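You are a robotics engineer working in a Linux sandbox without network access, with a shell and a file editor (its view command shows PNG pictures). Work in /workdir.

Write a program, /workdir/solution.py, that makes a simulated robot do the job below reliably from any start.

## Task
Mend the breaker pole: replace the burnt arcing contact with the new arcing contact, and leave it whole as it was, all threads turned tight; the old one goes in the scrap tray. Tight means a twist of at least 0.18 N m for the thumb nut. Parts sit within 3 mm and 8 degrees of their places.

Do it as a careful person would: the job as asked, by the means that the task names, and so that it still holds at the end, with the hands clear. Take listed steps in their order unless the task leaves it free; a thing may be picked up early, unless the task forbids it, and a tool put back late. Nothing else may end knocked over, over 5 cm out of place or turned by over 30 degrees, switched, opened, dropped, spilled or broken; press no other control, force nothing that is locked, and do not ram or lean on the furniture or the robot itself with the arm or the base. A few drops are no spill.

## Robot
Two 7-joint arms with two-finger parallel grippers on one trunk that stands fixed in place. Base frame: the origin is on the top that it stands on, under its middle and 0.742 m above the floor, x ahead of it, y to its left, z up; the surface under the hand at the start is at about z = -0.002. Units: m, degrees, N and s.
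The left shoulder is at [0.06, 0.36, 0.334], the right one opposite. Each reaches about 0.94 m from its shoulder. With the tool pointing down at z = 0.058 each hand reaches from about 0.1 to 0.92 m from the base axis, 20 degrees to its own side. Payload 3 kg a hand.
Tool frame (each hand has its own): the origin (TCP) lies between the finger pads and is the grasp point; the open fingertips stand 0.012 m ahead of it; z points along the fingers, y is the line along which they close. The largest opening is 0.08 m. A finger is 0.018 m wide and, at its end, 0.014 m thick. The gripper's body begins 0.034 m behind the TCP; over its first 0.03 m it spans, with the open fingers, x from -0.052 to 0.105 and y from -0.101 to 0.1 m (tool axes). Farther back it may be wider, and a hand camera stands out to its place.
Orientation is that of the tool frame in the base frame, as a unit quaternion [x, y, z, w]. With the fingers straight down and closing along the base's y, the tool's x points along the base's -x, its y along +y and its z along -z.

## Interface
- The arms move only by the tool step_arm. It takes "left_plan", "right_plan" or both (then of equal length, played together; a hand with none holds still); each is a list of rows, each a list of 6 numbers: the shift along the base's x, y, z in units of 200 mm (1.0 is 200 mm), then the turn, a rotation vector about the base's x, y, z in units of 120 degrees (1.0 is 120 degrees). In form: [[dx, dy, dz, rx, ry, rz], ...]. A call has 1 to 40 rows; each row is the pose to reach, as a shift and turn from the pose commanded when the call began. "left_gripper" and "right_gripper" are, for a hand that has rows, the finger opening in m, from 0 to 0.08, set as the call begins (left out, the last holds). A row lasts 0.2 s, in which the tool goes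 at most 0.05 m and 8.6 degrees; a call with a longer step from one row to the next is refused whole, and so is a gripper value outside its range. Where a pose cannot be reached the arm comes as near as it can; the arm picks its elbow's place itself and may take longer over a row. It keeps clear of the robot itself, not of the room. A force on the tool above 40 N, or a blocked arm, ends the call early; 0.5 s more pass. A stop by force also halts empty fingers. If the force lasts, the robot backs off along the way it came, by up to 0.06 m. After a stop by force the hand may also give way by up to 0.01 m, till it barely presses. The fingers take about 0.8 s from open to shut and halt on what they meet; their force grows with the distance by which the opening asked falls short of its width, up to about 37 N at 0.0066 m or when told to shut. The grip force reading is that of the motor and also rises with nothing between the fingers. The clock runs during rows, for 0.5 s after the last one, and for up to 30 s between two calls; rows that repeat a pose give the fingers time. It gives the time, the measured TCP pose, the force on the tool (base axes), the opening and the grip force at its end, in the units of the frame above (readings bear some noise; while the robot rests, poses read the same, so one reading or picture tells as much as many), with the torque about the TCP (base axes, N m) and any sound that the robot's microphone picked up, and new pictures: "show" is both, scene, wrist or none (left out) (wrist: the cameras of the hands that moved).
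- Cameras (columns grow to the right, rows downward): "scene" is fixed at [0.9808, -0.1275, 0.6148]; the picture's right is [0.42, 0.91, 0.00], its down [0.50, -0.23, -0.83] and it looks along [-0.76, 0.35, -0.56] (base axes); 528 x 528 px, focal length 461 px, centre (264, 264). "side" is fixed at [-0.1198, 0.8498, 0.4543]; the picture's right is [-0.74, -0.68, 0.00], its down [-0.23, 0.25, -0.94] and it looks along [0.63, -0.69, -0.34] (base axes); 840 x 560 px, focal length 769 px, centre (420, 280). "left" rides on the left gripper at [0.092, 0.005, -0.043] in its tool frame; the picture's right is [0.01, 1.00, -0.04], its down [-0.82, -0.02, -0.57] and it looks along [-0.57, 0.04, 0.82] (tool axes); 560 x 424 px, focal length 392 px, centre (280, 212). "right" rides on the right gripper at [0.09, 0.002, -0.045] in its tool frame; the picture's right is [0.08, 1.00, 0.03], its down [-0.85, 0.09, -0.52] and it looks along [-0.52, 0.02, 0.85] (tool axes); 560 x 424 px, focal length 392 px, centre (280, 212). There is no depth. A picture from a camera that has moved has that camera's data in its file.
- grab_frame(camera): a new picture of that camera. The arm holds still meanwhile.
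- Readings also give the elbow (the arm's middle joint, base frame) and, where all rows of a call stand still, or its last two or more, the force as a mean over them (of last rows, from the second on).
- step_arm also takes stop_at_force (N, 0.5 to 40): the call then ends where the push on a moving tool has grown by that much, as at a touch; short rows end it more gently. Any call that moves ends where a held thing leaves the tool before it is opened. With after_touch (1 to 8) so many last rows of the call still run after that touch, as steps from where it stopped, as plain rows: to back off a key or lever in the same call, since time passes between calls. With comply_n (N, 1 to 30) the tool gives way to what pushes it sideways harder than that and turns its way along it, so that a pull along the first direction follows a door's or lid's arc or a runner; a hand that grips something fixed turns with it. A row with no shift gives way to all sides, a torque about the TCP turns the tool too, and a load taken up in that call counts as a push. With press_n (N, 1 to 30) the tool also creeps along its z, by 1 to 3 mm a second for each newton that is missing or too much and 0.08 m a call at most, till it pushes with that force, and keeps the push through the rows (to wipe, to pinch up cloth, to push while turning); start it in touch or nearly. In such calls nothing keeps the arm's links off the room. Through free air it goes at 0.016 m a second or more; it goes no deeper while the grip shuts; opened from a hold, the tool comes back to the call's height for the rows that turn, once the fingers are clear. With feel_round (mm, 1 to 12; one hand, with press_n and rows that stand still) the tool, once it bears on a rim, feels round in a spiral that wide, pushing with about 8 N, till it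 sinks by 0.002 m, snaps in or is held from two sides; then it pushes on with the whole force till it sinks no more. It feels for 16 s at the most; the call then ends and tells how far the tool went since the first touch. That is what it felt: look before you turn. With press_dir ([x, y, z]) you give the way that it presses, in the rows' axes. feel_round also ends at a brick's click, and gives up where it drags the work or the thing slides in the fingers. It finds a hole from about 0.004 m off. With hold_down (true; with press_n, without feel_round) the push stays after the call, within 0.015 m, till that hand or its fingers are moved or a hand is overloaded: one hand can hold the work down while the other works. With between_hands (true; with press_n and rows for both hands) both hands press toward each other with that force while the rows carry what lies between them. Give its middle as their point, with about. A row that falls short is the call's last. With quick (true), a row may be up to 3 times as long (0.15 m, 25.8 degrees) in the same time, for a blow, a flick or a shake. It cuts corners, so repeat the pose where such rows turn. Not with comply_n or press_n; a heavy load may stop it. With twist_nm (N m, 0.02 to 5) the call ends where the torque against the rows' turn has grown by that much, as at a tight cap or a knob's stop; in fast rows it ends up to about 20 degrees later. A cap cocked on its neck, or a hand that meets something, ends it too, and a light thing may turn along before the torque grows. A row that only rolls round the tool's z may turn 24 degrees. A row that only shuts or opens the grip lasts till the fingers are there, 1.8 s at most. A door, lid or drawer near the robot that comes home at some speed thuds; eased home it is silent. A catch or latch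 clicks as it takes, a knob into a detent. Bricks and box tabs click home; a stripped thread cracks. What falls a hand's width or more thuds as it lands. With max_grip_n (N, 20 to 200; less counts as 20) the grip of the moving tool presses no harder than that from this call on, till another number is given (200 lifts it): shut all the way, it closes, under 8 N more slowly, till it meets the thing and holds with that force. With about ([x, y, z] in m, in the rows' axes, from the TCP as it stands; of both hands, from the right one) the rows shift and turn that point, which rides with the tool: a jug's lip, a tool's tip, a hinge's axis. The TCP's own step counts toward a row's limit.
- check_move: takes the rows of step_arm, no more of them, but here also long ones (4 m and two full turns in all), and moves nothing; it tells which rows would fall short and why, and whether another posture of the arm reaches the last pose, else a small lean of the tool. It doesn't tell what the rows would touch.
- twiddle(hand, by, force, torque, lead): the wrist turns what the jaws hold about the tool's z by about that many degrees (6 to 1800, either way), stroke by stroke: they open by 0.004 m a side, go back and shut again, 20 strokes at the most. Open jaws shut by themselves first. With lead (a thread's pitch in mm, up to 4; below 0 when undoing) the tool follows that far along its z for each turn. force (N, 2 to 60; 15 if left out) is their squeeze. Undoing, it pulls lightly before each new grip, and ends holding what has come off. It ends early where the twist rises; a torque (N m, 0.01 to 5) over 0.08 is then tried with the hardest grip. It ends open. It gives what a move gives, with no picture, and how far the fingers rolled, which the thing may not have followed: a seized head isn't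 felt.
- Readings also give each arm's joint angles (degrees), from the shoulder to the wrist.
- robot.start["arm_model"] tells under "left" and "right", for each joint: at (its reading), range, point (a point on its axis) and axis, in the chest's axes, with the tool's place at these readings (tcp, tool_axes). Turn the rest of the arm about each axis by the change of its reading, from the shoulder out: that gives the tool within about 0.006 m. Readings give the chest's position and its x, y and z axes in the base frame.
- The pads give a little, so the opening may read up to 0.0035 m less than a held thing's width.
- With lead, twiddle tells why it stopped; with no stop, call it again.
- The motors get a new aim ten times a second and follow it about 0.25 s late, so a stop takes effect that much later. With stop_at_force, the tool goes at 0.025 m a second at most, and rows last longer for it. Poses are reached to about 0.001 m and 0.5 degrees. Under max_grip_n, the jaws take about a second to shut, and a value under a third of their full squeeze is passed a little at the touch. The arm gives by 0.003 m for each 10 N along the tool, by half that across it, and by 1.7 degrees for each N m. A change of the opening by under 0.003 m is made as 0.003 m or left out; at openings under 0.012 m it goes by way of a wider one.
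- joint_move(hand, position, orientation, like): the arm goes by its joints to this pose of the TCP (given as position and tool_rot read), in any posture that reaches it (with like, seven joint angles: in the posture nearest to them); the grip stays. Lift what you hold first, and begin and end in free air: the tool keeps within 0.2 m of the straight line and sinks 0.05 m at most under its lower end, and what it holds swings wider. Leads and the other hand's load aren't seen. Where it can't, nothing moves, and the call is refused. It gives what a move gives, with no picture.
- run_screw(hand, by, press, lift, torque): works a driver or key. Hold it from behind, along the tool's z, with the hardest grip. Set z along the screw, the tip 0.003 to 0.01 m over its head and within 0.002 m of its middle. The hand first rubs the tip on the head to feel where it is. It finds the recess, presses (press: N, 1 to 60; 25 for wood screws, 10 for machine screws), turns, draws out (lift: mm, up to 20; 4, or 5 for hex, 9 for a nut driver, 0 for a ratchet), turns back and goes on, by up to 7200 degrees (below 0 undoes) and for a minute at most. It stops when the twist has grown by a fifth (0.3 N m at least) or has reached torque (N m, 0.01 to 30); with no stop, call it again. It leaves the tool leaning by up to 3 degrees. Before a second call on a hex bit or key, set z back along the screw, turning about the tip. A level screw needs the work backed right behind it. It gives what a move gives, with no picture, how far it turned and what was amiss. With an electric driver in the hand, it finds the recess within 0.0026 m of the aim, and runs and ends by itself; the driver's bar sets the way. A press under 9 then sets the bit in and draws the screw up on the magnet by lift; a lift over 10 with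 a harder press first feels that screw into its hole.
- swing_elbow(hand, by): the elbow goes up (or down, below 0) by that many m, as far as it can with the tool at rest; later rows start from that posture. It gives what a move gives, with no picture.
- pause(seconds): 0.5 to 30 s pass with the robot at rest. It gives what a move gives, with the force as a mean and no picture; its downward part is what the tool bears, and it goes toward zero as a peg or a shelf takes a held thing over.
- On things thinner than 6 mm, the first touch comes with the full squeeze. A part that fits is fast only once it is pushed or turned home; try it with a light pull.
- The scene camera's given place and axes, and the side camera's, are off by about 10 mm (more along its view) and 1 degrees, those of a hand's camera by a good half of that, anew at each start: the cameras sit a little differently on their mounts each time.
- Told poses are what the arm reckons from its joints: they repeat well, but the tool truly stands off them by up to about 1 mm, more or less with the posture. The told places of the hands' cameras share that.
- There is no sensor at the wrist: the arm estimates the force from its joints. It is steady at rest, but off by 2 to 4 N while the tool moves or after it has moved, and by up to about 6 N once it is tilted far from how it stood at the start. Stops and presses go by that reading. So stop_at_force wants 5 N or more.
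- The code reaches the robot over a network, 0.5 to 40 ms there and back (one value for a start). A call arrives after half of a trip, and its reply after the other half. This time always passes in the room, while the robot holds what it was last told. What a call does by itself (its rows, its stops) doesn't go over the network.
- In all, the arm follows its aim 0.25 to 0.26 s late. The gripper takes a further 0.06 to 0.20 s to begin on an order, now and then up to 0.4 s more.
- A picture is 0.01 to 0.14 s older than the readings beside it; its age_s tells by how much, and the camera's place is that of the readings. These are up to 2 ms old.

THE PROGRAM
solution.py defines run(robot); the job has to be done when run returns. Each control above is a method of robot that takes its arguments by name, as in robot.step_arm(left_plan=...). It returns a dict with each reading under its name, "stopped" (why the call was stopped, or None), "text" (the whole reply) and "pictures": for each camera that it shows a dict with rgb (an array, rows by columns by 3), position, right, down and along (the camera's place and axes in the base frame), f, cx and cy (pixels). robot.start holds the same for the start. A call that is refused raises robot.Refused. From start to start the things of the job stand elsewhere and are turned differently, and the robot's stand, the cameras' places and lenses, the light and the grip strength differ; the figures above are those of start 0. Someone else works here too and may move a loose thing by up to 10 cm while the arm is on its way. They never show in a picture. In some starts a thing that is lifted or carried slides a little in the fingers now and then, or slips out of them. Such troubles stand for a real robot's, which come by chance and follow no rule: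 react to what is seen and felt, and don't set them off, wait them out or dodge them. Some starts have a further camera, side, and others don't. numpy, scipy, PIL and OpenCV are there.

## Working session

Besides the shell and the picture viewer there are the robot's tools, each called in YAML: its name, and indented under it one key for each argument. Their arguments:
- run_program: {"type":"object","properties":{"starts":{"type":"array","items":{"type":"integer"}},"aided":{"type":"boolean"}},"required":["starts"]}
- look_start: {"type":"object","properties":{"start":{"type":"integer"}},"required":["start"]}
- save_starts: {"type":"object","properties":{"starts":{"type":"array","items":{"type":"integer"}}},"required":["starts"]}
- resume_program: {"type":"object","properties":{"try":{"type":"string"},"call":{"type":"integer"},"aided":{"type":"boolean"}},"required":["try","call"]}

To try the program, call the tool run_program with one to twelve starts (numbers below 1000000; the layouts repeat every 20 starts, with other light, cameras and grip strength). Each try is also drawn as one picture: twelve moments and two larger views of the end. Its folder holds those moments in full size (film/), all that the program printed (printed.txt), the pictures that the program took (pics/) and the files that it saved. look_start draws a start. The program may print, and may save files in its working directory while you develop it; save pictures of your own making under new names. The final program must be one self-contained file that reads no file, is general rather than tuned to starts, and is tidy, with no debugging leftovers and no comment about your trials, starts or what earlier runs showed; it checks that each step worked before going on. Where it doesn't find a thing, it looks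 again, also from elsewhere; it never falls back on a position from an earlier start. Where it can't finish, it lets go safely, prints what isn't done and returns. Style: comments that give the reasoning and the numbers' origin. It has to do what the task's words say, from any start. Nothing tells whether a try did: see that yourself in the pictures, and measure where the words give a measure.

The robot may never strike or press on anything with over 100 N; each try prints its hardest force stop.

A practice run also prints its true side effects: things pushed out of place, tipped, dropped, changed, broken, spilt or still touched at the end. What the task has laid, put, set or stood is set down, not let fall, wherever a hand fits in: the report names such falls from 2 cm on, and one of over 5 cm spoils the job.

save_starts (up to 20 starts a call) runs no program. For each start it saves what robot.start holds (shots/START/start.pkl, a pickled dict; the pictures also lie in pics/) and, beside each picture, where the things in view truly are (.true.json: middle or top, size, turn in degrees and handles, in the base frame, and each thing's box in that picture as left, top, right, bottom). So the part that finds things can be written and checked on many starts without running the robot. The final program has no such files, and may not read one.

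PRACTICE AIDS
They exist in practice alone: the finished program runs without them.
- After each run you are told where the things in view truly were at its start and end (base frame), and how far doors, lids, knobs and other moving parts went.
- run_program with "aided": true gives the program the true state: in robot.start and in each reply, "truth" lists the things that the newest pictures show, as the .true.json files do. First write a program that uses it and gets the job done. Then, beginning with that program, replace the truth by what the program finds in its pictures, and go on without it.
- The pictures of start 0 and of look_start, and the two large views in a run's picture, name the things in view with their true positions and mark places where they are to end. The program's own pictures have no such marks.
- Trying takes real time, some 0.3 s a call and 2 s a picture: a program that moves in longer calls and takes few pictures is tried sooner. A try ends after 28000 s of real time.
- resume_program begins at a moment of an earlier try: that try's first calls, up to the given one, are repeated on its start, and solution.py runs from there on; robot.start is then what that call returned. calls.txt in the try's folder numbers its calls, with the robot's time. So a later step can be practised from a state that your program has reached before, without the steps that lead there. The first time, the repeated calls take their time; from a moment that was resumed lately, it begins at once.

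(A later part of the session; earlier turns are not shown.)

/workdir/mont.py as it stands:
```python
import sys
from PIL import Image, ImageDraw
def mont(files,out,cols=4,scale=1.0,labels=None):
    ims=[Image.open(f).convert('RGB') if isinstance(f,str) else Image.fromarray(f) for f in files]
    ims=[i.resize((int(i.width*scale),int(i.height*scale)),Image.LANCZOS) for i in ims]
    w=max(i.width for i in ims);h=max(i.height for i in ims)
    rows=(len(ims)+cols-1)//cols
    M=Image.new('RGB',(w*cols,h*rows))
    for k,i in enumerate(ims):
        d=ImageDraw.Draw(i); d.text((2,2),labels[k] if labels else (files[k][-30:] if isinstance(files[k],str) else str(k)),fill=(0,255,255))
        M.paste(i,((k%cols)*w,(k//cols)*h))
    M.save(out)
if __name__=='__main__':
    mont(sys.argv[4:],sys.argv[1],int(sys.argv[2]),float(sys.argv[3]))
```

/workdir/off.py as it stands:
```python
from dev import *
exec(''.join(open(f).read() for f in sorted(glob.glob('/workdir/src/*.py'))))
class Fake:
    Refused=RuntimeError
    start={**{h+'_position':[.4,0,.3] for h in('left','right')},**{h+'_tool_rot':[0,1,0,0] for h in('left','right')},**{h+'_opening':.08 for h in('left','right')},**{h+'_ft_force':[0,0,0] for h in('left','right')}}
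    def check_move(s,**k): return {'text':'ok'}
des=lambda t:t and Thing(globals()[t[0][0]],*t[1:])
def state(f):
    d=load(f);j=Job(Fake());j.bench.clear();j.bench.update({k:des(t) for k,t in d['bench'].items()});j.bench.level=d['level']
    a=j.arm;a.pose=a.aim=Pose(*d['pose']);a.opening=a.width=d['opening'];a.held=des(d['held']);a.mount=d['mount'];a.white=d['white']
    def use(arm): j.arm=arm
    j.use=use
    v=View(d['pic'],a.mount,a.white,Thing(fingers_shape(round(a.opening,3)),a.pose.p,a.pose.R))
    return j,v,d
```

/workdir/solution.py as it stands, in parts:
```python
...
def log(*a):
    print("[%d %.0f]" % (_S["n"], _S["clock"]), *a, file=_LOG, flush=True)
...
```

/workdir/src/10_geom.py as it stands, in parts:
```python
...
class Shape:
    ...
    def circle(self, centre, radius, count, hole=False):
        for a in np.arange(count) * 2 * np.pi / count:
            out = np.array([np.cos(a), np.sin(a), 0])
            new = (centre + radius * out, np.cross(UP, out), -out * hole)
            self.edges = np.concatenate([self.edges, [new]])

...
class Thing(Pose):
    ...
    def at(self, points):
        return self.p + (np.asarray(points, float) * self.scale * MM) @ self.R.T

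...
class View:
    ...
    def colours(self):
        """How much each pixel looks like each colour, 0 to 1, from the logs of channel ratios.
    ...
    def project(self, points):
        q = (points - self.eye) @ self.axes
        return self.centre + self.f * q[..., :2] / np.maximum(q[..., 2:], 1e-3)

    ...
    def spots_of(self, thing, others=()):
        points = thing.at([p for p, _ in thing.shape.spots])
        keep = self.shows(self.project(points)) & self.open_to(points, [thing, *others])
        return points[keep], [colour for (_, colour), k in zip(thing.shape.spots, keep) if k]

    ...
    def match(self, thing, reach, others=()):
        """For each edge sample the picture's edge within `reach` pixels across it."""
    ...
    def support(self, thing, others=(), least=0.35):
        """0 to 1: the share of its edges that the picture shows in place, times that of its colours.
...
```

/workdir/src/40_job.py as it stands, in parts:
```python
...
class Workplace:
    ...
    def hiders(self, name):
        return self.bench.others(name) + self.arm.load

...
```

```bash
cd /workdir && cat > lg.sh <<'EOF'
#!/bin/bash
# lg.sh run_start from_call to_call
awk -v a=$2 -v b=$3 '{n=substr($1,2)+0; if(n>=a&&n<=b)print}' /workdir/runs/$1/log.txt | sed 's/array//g; s/(//g; s/)//g; s/  */ /g; s/step_arm stopped in //; s/; the commanded.*//' | awk '{k=$4" "$5" "$6; if(!(k==p && /inspect$/))print; p=k}' | cut -c1-${4:-190}
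EOF
chmod +x lg.sh; n=$(grep -m1 "put_on new" runs/018_start2/log.txt | cut -c2-4); ./lg.sh 018_start2 $n $((n+125))
```

```text
[346 590] 17_tray 1.00 [ 277.1, -297. , -9.2], -2.1, 0 ERR [ 2.1 -1. -0.4] yaw -0.1 tilt 0
[346 590] >> put_on new contact
[347 590] plan 0.6s new contact left 'take yaw 6 tilt 0', 'put', [270., -42., 63.], -6, 0, 0.016
[351 597] 18_new_contact 0.96 [326.9, 150.9, -9.2], 5.8, 0 ERR [-0.1 -0.1 1. ] yaw 0.8 tilt 0
[355 604] row 3 left hand: the held thing left the tool
[355 604] carry z0.099 op 0.0 grip 22 ERR [25.8 34.1 87.6] yaw -59.2 tilt 95 tool [ 29.3 -31.3 87.5]
[355 604] !! Slip it slipped out of the fingers
[356 605] >> hunt new contact
[374 626] 19_new_contact 0.84 [311.4, 138.3, -0.1], -115.1, 96 ERR [0.6 0.4 0.5] yaw -0.1 tilt 95 inspect
[374 626] inspect 5.6s True
[374 626] >> put_on new contact
[374 626] plan 0.2s new contact left None
[379 640] plan 0.9s new contact right 'take yaw 65 tilt 19', 'put', [314., 137., 7.], 65, 19, 0.016
[387 654] 22_new_contact 0.84 [311.1, 139.6, -0.7], 65.0, 96 ERR [ 0.3 1.6 -0.2] yaw -0.0 tilt 95
[390 659] plan 0.1s new contact right 'take yaw 65 tilt 19', 'put', [314., 137., 6.], 65, 19, 0.016
[391 662] carry z0.086 op 15.1 grip 31 ERR [ 0.6 1.5 -0.3] yaw 0.7 tilt 95 tool [ 1.6 -0.1 0.3]
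[395 665] 23_held 1.00 [328.6, 168.5, 79.8], 64.7, 96 ERR [-0.3 1.6 0.5] yaw 0.7 tilt 95 [ 0.39 -0.73 0.31] 1.0 [ 0.39 -0.73 0.31]
[395 665] bare 248 0
[397 673] row 13 right hand: touch
[397 673] down [ 0.39 0.47 -0.01]
[399 676] >> hunt new contact
[416 693] 24_new_contact 0.94 [329.3, 168.4, -0.7], -115.6, 96 ERR [ 0.3 1.6 -0.2] yaw 0.4 tilt 95 inspect
[416 693] inspect 5.6s True
[416 693] >> put_on new contact
[416 693] plan 0.2s new contact right None
[417 693] plan 0.6s new contact right 'take yaw 64 tilt 19', 'put', [314., 167., 6.], 64, 19, 0.016
[424 710] 27_new_contact 0.91 [329.5, 168.9, -0.7], 64.2, 96 ERR [ 0.5 2.1 -0.2] yaw 0.2 tilt 95
[427 715] plan 0.1s new contact right 'take yaw 64 tilt 19', 'put', [314., 168., 6.], 64, 19, 0.016
[428 718] carry z0.086 op 15.1 grip 32 ERR [ 0.3 1.2 -0.8] yaw 0.2 tilt 95 tool [ 1.4 -0.2 -0.3]
[431 720] 28_held 0.99 [328.9, 198.2, 81.3], 64.2, 97 ERR [0.8 1.4 1.6] yaw 0.2 tilt 95 [ 0.11 -1.6 -0.64] 0.99 [ 0.11 -1.6 -0.64]
[431 720] bare 240 0
[433 728] row 13 right hand: touch
[433 728] down [ 0.26 -0.01 0.18]
[435 730] >> hunt new contact
[452 748] 29_new_contact 0.90 [329.1, 198.3, -0.7], -115.7, 96 ERR [ 0.1 1.5 -0.2] yaw 0.3 tilt 95 inspect
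[452 748] inspect 5.2s True
[452 748] >> put_on new contact
[452 748] plan 0.3s new contact right None
[453 748] plan 1.1s new contact right 'take yaw 64 tilt 19', 'put', [321., 152., 28.], 64, 47, 0.016
[461 766] 32_new_contact 0.91 [329.7, 200.3, -0.7], 63.8, 96 ERR [ 0.5 3.6 -0.2] yaw -0.2 tilt 95
[468 775] plan 0.2s new contact right 'take yaw 64 tilt 19', 'put', [321., 152., 28.], 64, 47, 0.016
[469 778] carry z0.088 op 15.1 grip 31 ERR [ 1.3 2.8 -0.4] yaw -0.3 tilt 95 tool [ 2.8 -0.1 -1.4]
[470 780] carry z0.108 op 15.1 grip 32 ERR [-0.6 1.3 -2.8] yaw -0.2 tilt 29 tool [ 2.6 -1.1 -1.2]
```

```bash
cd /workdir; ./lg.sh 018_start2 470 600 150 | grep -v "bare\|None\|inspect [0-9]\|>>\|touch"; echo; ./lg.sh 018_start17 456 620 150 | grep  "plan.*take\|inspect$\|down"
```

```text
[470 780] carry z0.108 op 15.1 grip 32 ERR [-0.6 1.3 -2.8] yaw -0.2 tilt 29 tool [ 2.6 -1.1 -1.2]
[473 782] 33_held 0.72 [324.2, 159. , 78.4], 63.7, 29 ERR [-0.8 0.1 2.8] yaw -0.3 tilt 29 [ 3.5 -3.29 1.62] 0.67 [ 0.24 -1.66 -1.78]
[474 787] carry z0.037 op 15.1 grip 32 ERR [0.2 0.8 2.4] yaw -0.3 tilt 31 tool [-1.2 -0.1 2.3]
[475 790] down [-0.17 0.53 1.46]
[494 811] 34_new_contact 0.92 [321.6, 154.1, -0.7], -116.1, 96 ERR [ 0.5 1.4 -0.2] yaw -0.1 tilt 95 inspect
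[495 811] plan 0.6s new contact right 'take yaw 64 tilt 19', 'put', [314., 138., 6.], 64, 19, 0.016
[502 828] 37_new_contact 0.89 [321.6, 154.6, -0.7], 63.9, 96 ERR [ 0.4 1.8 -0.2] yaw -0.1 tilt 95
[509 836] plan 0.1s new contact right 'take yaw 64 tilt 19', 'put', [314., 137., 6.], 64, 19, 0.016
[510 839] carry z0.086 op 15.1 grip 32 ERR [ 0.3 1.4 -0.6] yaw -0.4 tilt 95 tool [ 1.5 -0.3 -0.1]
[514 842] 38_held 0.99 [329.7, 168.8, 81.1], 63.6, 96 ERR [0.4 1.1 1.5] yaw -0.4 tilt 95 [-0.07 -1.61 -0.52] 0.99 [-0.07 -1.61 -0.52]
[516 850] down [ 0.34 0.13 -0.22]
[535 870] 39_new_contact 0.89 [329.5, 168.8, -0.7], -116.0, 96 ERR [ 0.4 1. -0.2] yaw -0.0 tilt 95 inspect
[536 870] plan 0.6s new contact right 'take yaw 64 tilt 19', 'put', [314., 168., 6.], 64, 19, 0.016
[543 888] 42_new_contact 0.92 [329.4, 169.2, -0.7], 63.9, 96 ERR [ 0.3 1.5 -0.2] yaw -0.1 tilt 95
[550 896] plan 0.1s new contact right 'take yaw 64 tilt 19', 'put', [314., 168., 6.], 64, 19, 0.016
[551 899] carry z0.086 op 15.1 grip 32 ERR [ 0.6 1.5 -0.3] yaw -0.4 tilt 95 tool [ 1.7 -0.1 0.2]
[555 902] 43_held 0.99 [328.9, 198. , 80.5], 63.6, 96 ERR [0.6 1.3 1. ] yaw -0.4 tilt 95 [ 0.16 -1.01 0.01] 0.99 [ 0.16 -1.01 0.01]
[557 910] down [-0.42 0.25 -0.05]
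[576 929] 44_new_contact 0.90 [328.4, 198.8, -0.7], -115.9, 96 ERR [ 0.3 1. -0.2] yaw 0.1 tilt 95 inspect
[577 929] plan 1.0s new contact right 'take yaw 64 tilt 19', 'put', [321., 152., 28.], 64, 47, 0.016
[585 947] 47_new_contact 0.88 [329.2, 200.9, -0.7], 63.7, 96 ERR [ 0.9 3.2 -0.2] yaw -0.3 tilt 95
[588 952] plan 0.1s new contact right 'take yaw 64 tilt 19', 'put', [321., 153., 28.], 64, 47, 0.016
[589 955] carry z0.089 op 15.1 grip 32 ERR [ 1.2 3.3 -0.7] yaw 0.8 tilt 95 tool [ 3.1 -0.3 -1.8]
[590 957] carry z0.108 op 15.1 grip 32 ERR [ 0.3 0.4 -2.9] yaw -0.2 tilt 29 tool [ 2.5 0.1 -1.6]
[593 959] 48_held 0.72 [323.4, 157.7, 79.6], 63.8, 27 ERR [-0.2 0.2 3.3] yaw 0.8 tilt 29 [ 4.95 -3.76 2.72] 0.7 [ 0.24 -1.49 -1.77]
[594 964] carry z0.037 op 15.1 grip 32 ERR [-0.7 -0.3 3.8] yaw -0.2 tilt 32 tool [-3.1 -0.5 2.3]
[595 967] down [ 0.24 -0.51 2.75]

[474 808] 30_new_contact 0.94 [288.3, 250.4, -0.4], -70.4, 96 ERR [ 0. -0.1 0.2] yaw -0.4 tilt 95 inspect
[475 808] plan 0.6s new contact right 'take yaw 110 tilt 19', 'put', [325., 287., 6.], 110, 19, 0.008
[489 834] plan 0.1s new contact right 'take yaw 110 tilt 19', 'put', [325., 287., 7.], 110, 19, 0.016
[496 848] down [ 0.45 0.27 -0.24]
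[515 870] 35_new_contact 0.97 [313.5, 319.4, -0.4], -70.4, 96 ERR [ 0.2 -0.1 0.2] yaw 0.6 tilt 95 inspect
[516 870] plan 0.5s new contact right 'take yaw 110 tilt 19', 'put', [325., 287., 6.], 110, 19, 0.016
[527 892] plan 0.1s new contact right 'take yaw 110 tilt 19', 'put', [325., 287., 7.], 110, 19, 0.016
[533 904] down [ 0.29 0.9 -0.22]
[552 926] 40_new_contact 0.95 [312.8, 319.8, -0.4], -70.8, 96 ERR [0.3 0.3 0.2] yaw 0.2 tilt 95 inspect
[553 926] plan 0.5s new contact right 'take yaw 109 tilt 19', 'put', [325., 287., 6.], 109, 19, 0.016
[567 950] plan 0.1s new contact right 'take yaw 110 tilt 19', 'put', [324., 288., 7.], 110, 19, 0.016
[574 964] down [-0.06 0.22 -0.11]
[593 985] 45_new_contact 0.97 [312.8, 320.4, -0.4], -69.9, 96 ERR [-0.4 -0. 0.2] yaw 0.1 tilt 95 inspect
[594 985] plan 0.5s new contact right 'take yaw 110 tilt 19', 'put', [325., 287., 6.], 110, 19, 0.016
[608 1010] plan 0.1s new contact right 'take yaw 110 tilt 19', 'put', [325., 287., 7.], 110, 19, 0.016
[615 1023] down [-0.59 -0.52 -0.13]
```

```bash
cd /workdir && ./lg.sh 018_start8 346 530 150 | grep -v "bare\|inspect [0-9]\|touch"; echo; ./lg.sh 018_start9 458 468 250
```

```text
[346 594] plan 0.1s hood right 'take yaw -5 tilt 0', 'put', [229., 120., 48.], -5, 0, 0.016
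[348 597] step_arm heard: pop | stopped in row 5 right hand: the held thing left the tool
[348 597] carry z0.144 op 0.0 grip 30 ERR [ 9.8 -15.3 101.4] yaw 5.5 tilt 90 tool [ 11. 14.5 101.4]
[348 597] !! Slip it slipped out of the fingers
[349 598] >> hunt hood
[364 612] 08_hood 1.00 [320.1, 62.2, 26.4], 170.0, 90 ERR [0.1 0. 0.4] yaw 0.0 tilt 90 inspect
[364 612] >> take_off hood
[364 612] >> take_off keeper
[365 612] plan 1.0s keeper right 'take yaw -5 tilt 0', 'put', [500., 120., 14.], -5, 0, 0.016
[372 631] 11_keeper 0.40 [362.9, -14.3, 50.6], -0.3, 0 ERR [ 1.9 -2.3 -3.1] yaw 4.7 tilt 7
[372 631] !! Mishap it isn't where it was
[372 631] >> hunt keeper
[389 647] 12_keeper 0.71 [377.3, -14.3, 54.5], 174.7, 92 ERR [ 9. -1.6 -6.8] yaw -0.3 tilt 7 inspect
[394 683] 15_keeper 0.52 [367.5, -18.1, 71.5], 76.0, 90 ERR [13.8 -6.9 10.5] yaw 81.0 tilt 7 wide
[409 705] 16_keeper 0.74 [361.8, -12.5, 53.3], -5.6, 90 ERR [ 8.1 -1.2 -7.6] yaw -0.6 tilt 7 inspect
[409 705] >> take_off keeper
[409 705] plan 0.2s keeper right None
[409 705] plan 0.2s keeper right None
[409 705] !! Mishap the hands can't get at it
[409 705] >> hunt keeper
[425 744] 19_keeper 0.82 [362.7, -5.8, 45.9], 36.5, 90 ERR [ 9. 5.6 -15.1] yaw 41.5 tilt 7 inspect
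[425 744] >> take_off keeper
[425 744] plan 0.2s keeper right None
[425 744] plan 0.2s keeper right None
[425 744] !! Mishap the hands can't get at it
[425 744] >> hunt keeper
[441 777] 22_keeper 0.74 [365.2, -11.4, 57.5], 175.2, 45 ERR [-0.9 1.1 1.7] yaw 0.2 tilt 7 inspect
[441 777] >> take_off keeper
[442 777] plan 8.0s keeper right 'take yaw -5 tilt 35', 'put', [503., 120., 13.], -5, 10, 0.016
[449 821] 25_keeper 0.32 [362.4, -12.3, 57.5], -7.4, 45 ERR [-3.7 0.4 1.7] yaw -2.4 tilt 7
[449 821] !! Mishap it isn't where it was
[449 821] >> hunt keeper
[450 821] check_move right hand would fall short: row 3, 4, 5, 6, 7, 8 row 3: joint 5, 6 at its end 1 is at the shoulder; short by 0.003 m and 1.0 deg
[451 821] check_move right hand would fall short: row 3, 4, 5, 6, 7 row 3: joint 5, 6 at its end 1 is at the shoulder; short by 0.022 m and 11.0 degre
[452 821] check_move right hand would fall short: row 3, 4, 5, 6 row 3: joint 5, 6 at its end 1 is at the shoulder; short by 0.008 m and 2.0 degrees; 
[453 821] check_move right hand would fall short: row 3, 4, 5, 6, 7, 8 row 3: joint 5, 6 at its end 1 is at the shoulder; short by 0.039 m and 16.0 de
[454 821] check_move right hand would fall short: row 5, 6, 7, 8, 9 row 5: joint 5, 6 at its end 1 is at the shoulder; short by 0.012 m and 12.0 degre
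[455 821] check_move right hand would fall short: row 4, 5, 6, 7, 8, 9 row 4: joint 5, 6 at its end 1 is at the shoulder; short by 0.008 m and 8.0 deg
[456 821] check_move right hand would fall short: row 6, 7, 8 row 6: joint 5, 6 at its end 1 is at the shoulder; short by 0.012 m and 12.0 degrees; an
[457 821] check_move right hand would fall short: row 3, 4, 5, 6, 7, 8 row 3: joint 5, 6 at its end 1 is at the shoulder; short by 0.007 m and 7.0 deg
[458 821] check_move right hand would fall short: row 5, 6, 7, 8, 9 row 5: joint 5, 6 at its end 1 is at the shoulder; short by 0.017 m and 35.0 degre
[459 821] check_move right hand would fall short: row 4, 5, 6, 7, 8, 9 row 4: joint 5, 6 at its end 1 is at the shoulder; short by 0.004 m and 8.0 deg
[477 845] 26_keeper 0.73 [362.3, -12.4, 54.5], 174.9, 100 ERR [-6. 0. -7.9] yaw -0.1 tilt 7 inspect
[477 845] >> take_off keeper
[477 845] plan 0.2s keeper right None
[477 845] plan 0.2s keeper right None
[477 845] !! Mishap the hands can't get at it
[477 845] >> hunt keeper
[492 878] 29_keeper 0.88 [361.5, -12.4, 53.6], -5.4, 7 ERR [ 0.2 0.4 -0.1] yaw -0.4 tilt 7 inspect
[492 878] >> take_off keeper
[493 878] plan 1.1s keeper right 'take yaw -5 tilt 7', 'put', [500., 119., 14.], -5, 3, 0.016
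[500 900] 32_keeper 0.97 [361.5, -12.5, 53.4], -5.4, 7 ERR [ 0.2 0.4 -0.4] yaw -0.4 tilt 7
[507 914] carry z0.108 op 41.0 grip 39 ERR [0.3 0.9 0. ] yaw 0.1 tilt 7 tool [ 0.2 -0.9 0.1]
[509 915] plan 0.1s keeper right 'take yaw -6 tilt 7', 'put', [500., 119., 14.], -6, 3, 0.016
[511 918] carry z0.097 op 41.0 grip 39 ERR [0.5 0.1 0.3] yaw 0.3 tilt 1 tool [ 0.5 -0.2 0.3]
[514 920] 33_held 0.85 [500.8, 119.4, 77.8], -5.7, 1 ERR [ 1.7 0.4 -0.9] yaw 0.3 tilt 1 [-0.8 0.35 -1.04] 0.85 [-0.8 0.35 -1.04]
[516 928] down [-0.13 0.22 -0.02]
[519 931] 34_keeper 1.00 [499.9, 119.4, -1.9], -5.7, 0 ERR [-0.1 -0.6 0.4] yaw 0.3 tilt 0
[519 931] >> scrap burnt contact
[524 942] plan 1.1s burnt contact left 'take yaw 175 tilt 0', 'put', [ 353., -287., 43.], -173, 0, 0.016

[460 773] 28_held 0.97 [310.8, 66.2, 106.5], 6.2, 1 ERR [-0.3 0.2 -0.1] yaw 0.2 tilt 0 [-0.55 -0.01 -1.09] 0.97 [-0.55 -0.01 -1.09]
[460 773] pole [ 0.1 -0.33 -0. ] 0.14
[461 775] carry z0.112 op 41.6 grip 44 ERR [-0.7 0.4 2.3] yaw 0.2 tilt 1 tool [-0.7 -0.5 2.3]
[463 782] row 11 right hand: touch
[463 782] missed [ 0.3 -0.34 3.08]
[464 789] step_arm the right tool went since the first touch: [-0.0002, -0.0008, 0.0004] | stopped in row 2 right hand: it sank and bears again, or is held from two sides
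[464 789] insert [-0.1 -0.74 3.38] 0.41
[465 793] !! Mishap it didn't go into its seat
[466 793] plan 0.1s keeper right 'take yaw 7 tilt 1', 'put', [200., 120., 14.], 7, 0, 0.016
```

```bash
cd /workdir && for s in 4 6 9 11 16; do grep -B2 -A1 ">> hunt" runs/018_start$s/log.txt | grep "[0-9]_" | sed "s/^/$s /; s/array//g; s/[()]//g; s/  */ /g" | cut -c1-140; done; for s in 5 7 9 8 11; do grep -B4 -A2 missed runs/018_start$s/log.txt | grep -v "touch$" | sed "s/^/$s /; s/array//g; s/[()]//g; s/  */ /g" | cut -c1-140|head -6; done; cat runs/018_*/log.txt | grep -v "inspect\|wide\|held" | grep "[0-9]_[a-z]" | awk '{sub(/^[0-9]*_/,"",$3); a[$3]=a[$3]" "$4} END{for(k in a){n=split(a[k],x," "); printf "%s:",k; for(i=1;i<=n;i++) if(x[i]<0.85) printf " %s",x[i]; print " of",n}}'
```

```text
4 [343 569] 14_held 0.89 [ 425.1, -166.6, 74.6], 20.4, 1 ERR [-0.2 0.3 0.1] yaw 0.4 tilt 0 [ 0.61 -0.12 -0.36] 0.89 [ 0.61 -0.12 -0.36]
4 [343 569] 15_tray 0.60 [ 434.2, -174.9, -9.4], 166.5, 0 ERR [-7.8 10.1 -1.4] yaw -5.5 tilt 0
6 [364 634] 18_new_contact 0.70 [358.9, 158.1, -8.3], 132.2, 0 ERR [-0.1 0.1 0.4] yaw -0.8 tilt 0
6 [382 656] 19_new_contact 0.75 [358.2, 158.1, -8.3], 131.6, 0 ERR [-0.8 0.1 0.4] yaw -1.4 tilt 0 inspect
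6 [457 786] 30_hood 0.61 [259.9, 8.6, 43.8], -3.5, 0 ERR [-1.1 -0.4 0.8] yaw 0.5 tilt 0
6 [472 800] 31_hood 0.94 [260.1, 9.4, 43.6], -3.6, 0 ERR [-0.9 0.4 0.6] yaw 0.4 tilt 0 inspect
9 [320 545] 08_hood 0.94 [263.9, -1.4, 27.2], -152.5, 90 ERR [-0.2 -0.1 0.2] yaw -0.5 tilt 90 inspect
9 [366 632] 13_hood 0.93 [217.5, -51.3, -1.5], 27.3, 0 ERR [-0.5 -0.3 0.5] yaw 0.3 tilt 0 inspect
11 [576 960] 30_left_nut 0.95 [200. , 30.5, -7. ], -102.2, 0 ERR [ 0. 0.5 -0. ] yaw 36.8 tilt 0
11 [600 989] 31_left_nut 0.85 [193.3, -33.3, -6.9], 38.4, 2 ERR [ 0.4 -0. 0. ] yaw -5.6 tilt 0 inspect
16 [347 575] 20_new_contact 0.62 [370. , 180.9, 32.1], 3.0, 0 ERR [ 0. -0.1 4.3] yaw -2.0 tilt 0
16 [364 593] 21_new_contact 0.79 [370. , 180.2, 28.1], 5.0, 0 ERR [ 0. -0.8 0.3] yaw 0.0 tilt 0 inspect
16 [419 691] 29_hood 0.69 [369.9, 181. , 42.3], 5.0, 0 ERR [-0.1 -1. 0.5] yaw 0.0 tilt 0
16 [436 707] 30_hood 0.92 [370.2, 181.4, 42.1], 5.0, 0 ERR [ 0.2 -0.6 0.3] yaw -0.0 tilt 0 inspect
5 [352 601] 19_held 0.82 [339.8, 21.7, 87.8], -3.2, 3 ERR [1.7 0.8 0.8] yaw -0.2 tilt 0 [-0.54 -0.8 -2.47] 0.82 [-0.54 -0.8 -2.47]
5 [352 601] pole [ 0.25 -0.06 0. ] -0.02
5 [353 604] carry z0.093 op 16.0 grip 37 ERR [1. 0.4 0.8] yaw -0.2 tilt 3 tool [ 1. -0.4 0.8]
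5 [357 609] missed [ 0.03 0.34 14.23]
5 [358 616] step_arm the right tool went since the first touch: [0.0003, 0.001, 0.0001] | stopped in row 2 right hand: it sank and bears aga
5 [358 616] insert [1.33 0.94 0.63] -0.31
7 [390 676] 22_held 0.47 [300.2, -18.9, 83.9], 2.6, 2 ERR [1.2 2.2 0.8] yaw -0.4 tilt 1 [ 0.63 -0.17 -2.67] 0.47 [ 0.63 -0.17 -2.67]
7 [390 676] pole [-0.05 0.07 0. ] -0.01
7 [395 683] carry z0.089 op 15.9 grip 41 ERR [1.6 2.3 0.5] yaw -0.4 tilt 1 tool [ 1.7 -2.2 0.5]
7 [396 685] missed [ 0.44 0.37 11.88]
7 [397 692] step_arm the right tool went since the first touch: [0.0001, 0.0015, 0.0001] | stopped in row 2 right hand: it sank and bears ag
7 [397 692] insert [0.24 1.87 0.28] -0.43
9 [430 730] 25_held 0.74 [310.3, 68.9, 91. ], 6.1, 3 ERR [-0.5 1.7 -0.5] yaw 0.1 tilt 0 [-0.67 0.34 -2.68] 0.74 [-0.67 0.34 -2.68]
9 [430 730] pole [-0.01 -0.22 -0. ] -0.0
9 [431 733] carry z0.101 op 10.6 grip 44 ERR [ 0.2 1.5 -0.3] yaw 0.2 tilt 3 tool [ 1.4 0.3 -0.2]
9 [436 739] missed [-0.14 -0.52 13.68]
9 [437 743] step_arm the right tool went since the first touch: [-0.0003, 0.0014, -0.0141] | stopped in row 2 right hand: it sank and bears 
9 [437 743] insert [-0.24 1.38 -0.22] -0.07
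8 [665 1169] carry z0.103 op 27.5 grip 39 ERR [-0.4 -0.7 -1. ] yaw -56.5 tilt 0 tool [-0.8 -0.2 -1. ]
8 [668 1172] 54_held 0.81 [357.3, -85.2, 119.3], 84.9, 1 ERR [ 0.3 -0.4 -0.3] yaw -56.1 tilt 0 [-0.36 -0.91 -1.21] 0.81 [-0.36 -0.91 -1.21]
8 [668 1172] pole [ 0.17 -0.01 0. ] -0.03
8 [674 1182] missed [ 0.26 -0.13 8.04]
8 [675 1185] step_arm the right tool went since the first touch: [-0.0001, -0.0014, -0.0002] | stopped in row 2 right hand: it sank and bear
8 [675 1185] insert [-0.24 -1.73 0.34] 0.49
11 [618 1014] 35_held 0.65 [356.8, 25. , 114. ], -88.8, 4 ERR [-0.2 1.5 2. ] yaw 55.2 tilt 2 [ 1.75 -2.87 -4.18] 0.65 [-0.31 -0.76 0.19]
11 [618 1014] pole [-0.35 -0.09 -0. ] 0.25
11 [619 1018] carry z0.091 op 25.8 grip 32 ERR [0.5 1.7 2.2] yaw 54.1 tilt 6 tool [-1.9 -0.6 2. ]
11 [620 1020] missed [ 0.19 -0.25 9.82]
11 [621 1027] step_arm the left tool went since the first touch: [0.0, -0.0001, -0.0002] | stopped in row 2 left hand: it sank and bears aga
11 [621 1027] carry z0.075 op 25.5 grip 32 ERR [0.6 1.4 2. ] yaw 49.2 tilt 0 tool [-1.6 -0.6 1.8]
left_nut: of 45
new_contact: 0.82 0.84 0.78 0.62 0.80 0.82 0.83 0.83 0.82 0.83 0.82 0.84 0.81 0.79 0.80 0.84 0.70 0.75 0.73 0.63 0.80 of 46
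burnt_contact: of 24
hood: 0.69 0.61 0.82 of 43
tray: 0.60 of 26
keeper: 0.40 0.32 of 48
right_nut: of 45
```

```bash
cd /workdir && cat > t9.py <<'EOF'
from off import *
ims=[]
for f in sorted(glob.glob('runs/018_start*/*new_contact.pkl'))+['runs/018_start6/30_hood.pkl','runs/018_start4/15_tray.pkl']:
    j,v,d=state(f);t=des(d['thing'])
    if t is None: continue
    name=f.split('/')[-1][3:-4].replace('_',' ')
    o=j.hiders(name);q=v.support(t,o)
    if 0<q<0.745 and len(ims)<12 and ('start2/' not in f and 'start17' not in f):
        local,px,_,w=v.match(t,1.5,o);pts,cols=v.spots_of(t,o);sp=v.project(pts).round().astype(int)
        c=np.mean([v.colours[c][b,a] for c,(a,b) in zip(cols,sp)])
        print(f[9:],'%.2f edges %.2f colour %.2f'%(q,np.sqrt(w).mean(),c))
        m=v.project(t.middle);r=max(np.abs(px-m).max()*1.15,20);k=140/r
        im=cv2.warpAffine(np.clip(v.rgb*1.3,0,255).astype(np.uint8),np.array([[k,0,140-k*m[0]],[0,k,140-k*m[1]]]),(280,280))
        for p,x in zip(v.project(t.at(local)),w): cv2.circle(im,tuple(((p-m)*k+140).astype(int)),1,(0,255,0) if x>.4 else (0,0,255),-1)
        ims.append(im)
from mont import mont
mont(ims,'v/m.png',4)
EOF
python t9.py
```

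```text
start16/20_new_contact.pkl 0.62 edges 0.83 colour 0.75
start16/21_new_contact.pkl 0.71 edges 0.97 colour 0.73
start6/18_new_contact.pkl 0.70 edges 0.91 colour 0.77
start6/19_new_contact.pkl 0.65 edges 0.84 colour 0.77
start6/24_new_contact.pkl 0.73 edges 0.87 colour 0.85
start7/01_new_contact.pkl 0.71 edges 0.85 colour 0.83
start7/03_new_contact.pkl 0.74 edges 0.86 colour 0.85
start8/40_new_contact.pkl 0.63 edges 1.00 colour 0.63
start6/30_hood.pkl 0.61 edges 0.61 colour 1.00
start4/15_tray.pkl 0.60 edges 0.45 colour 0.85
```

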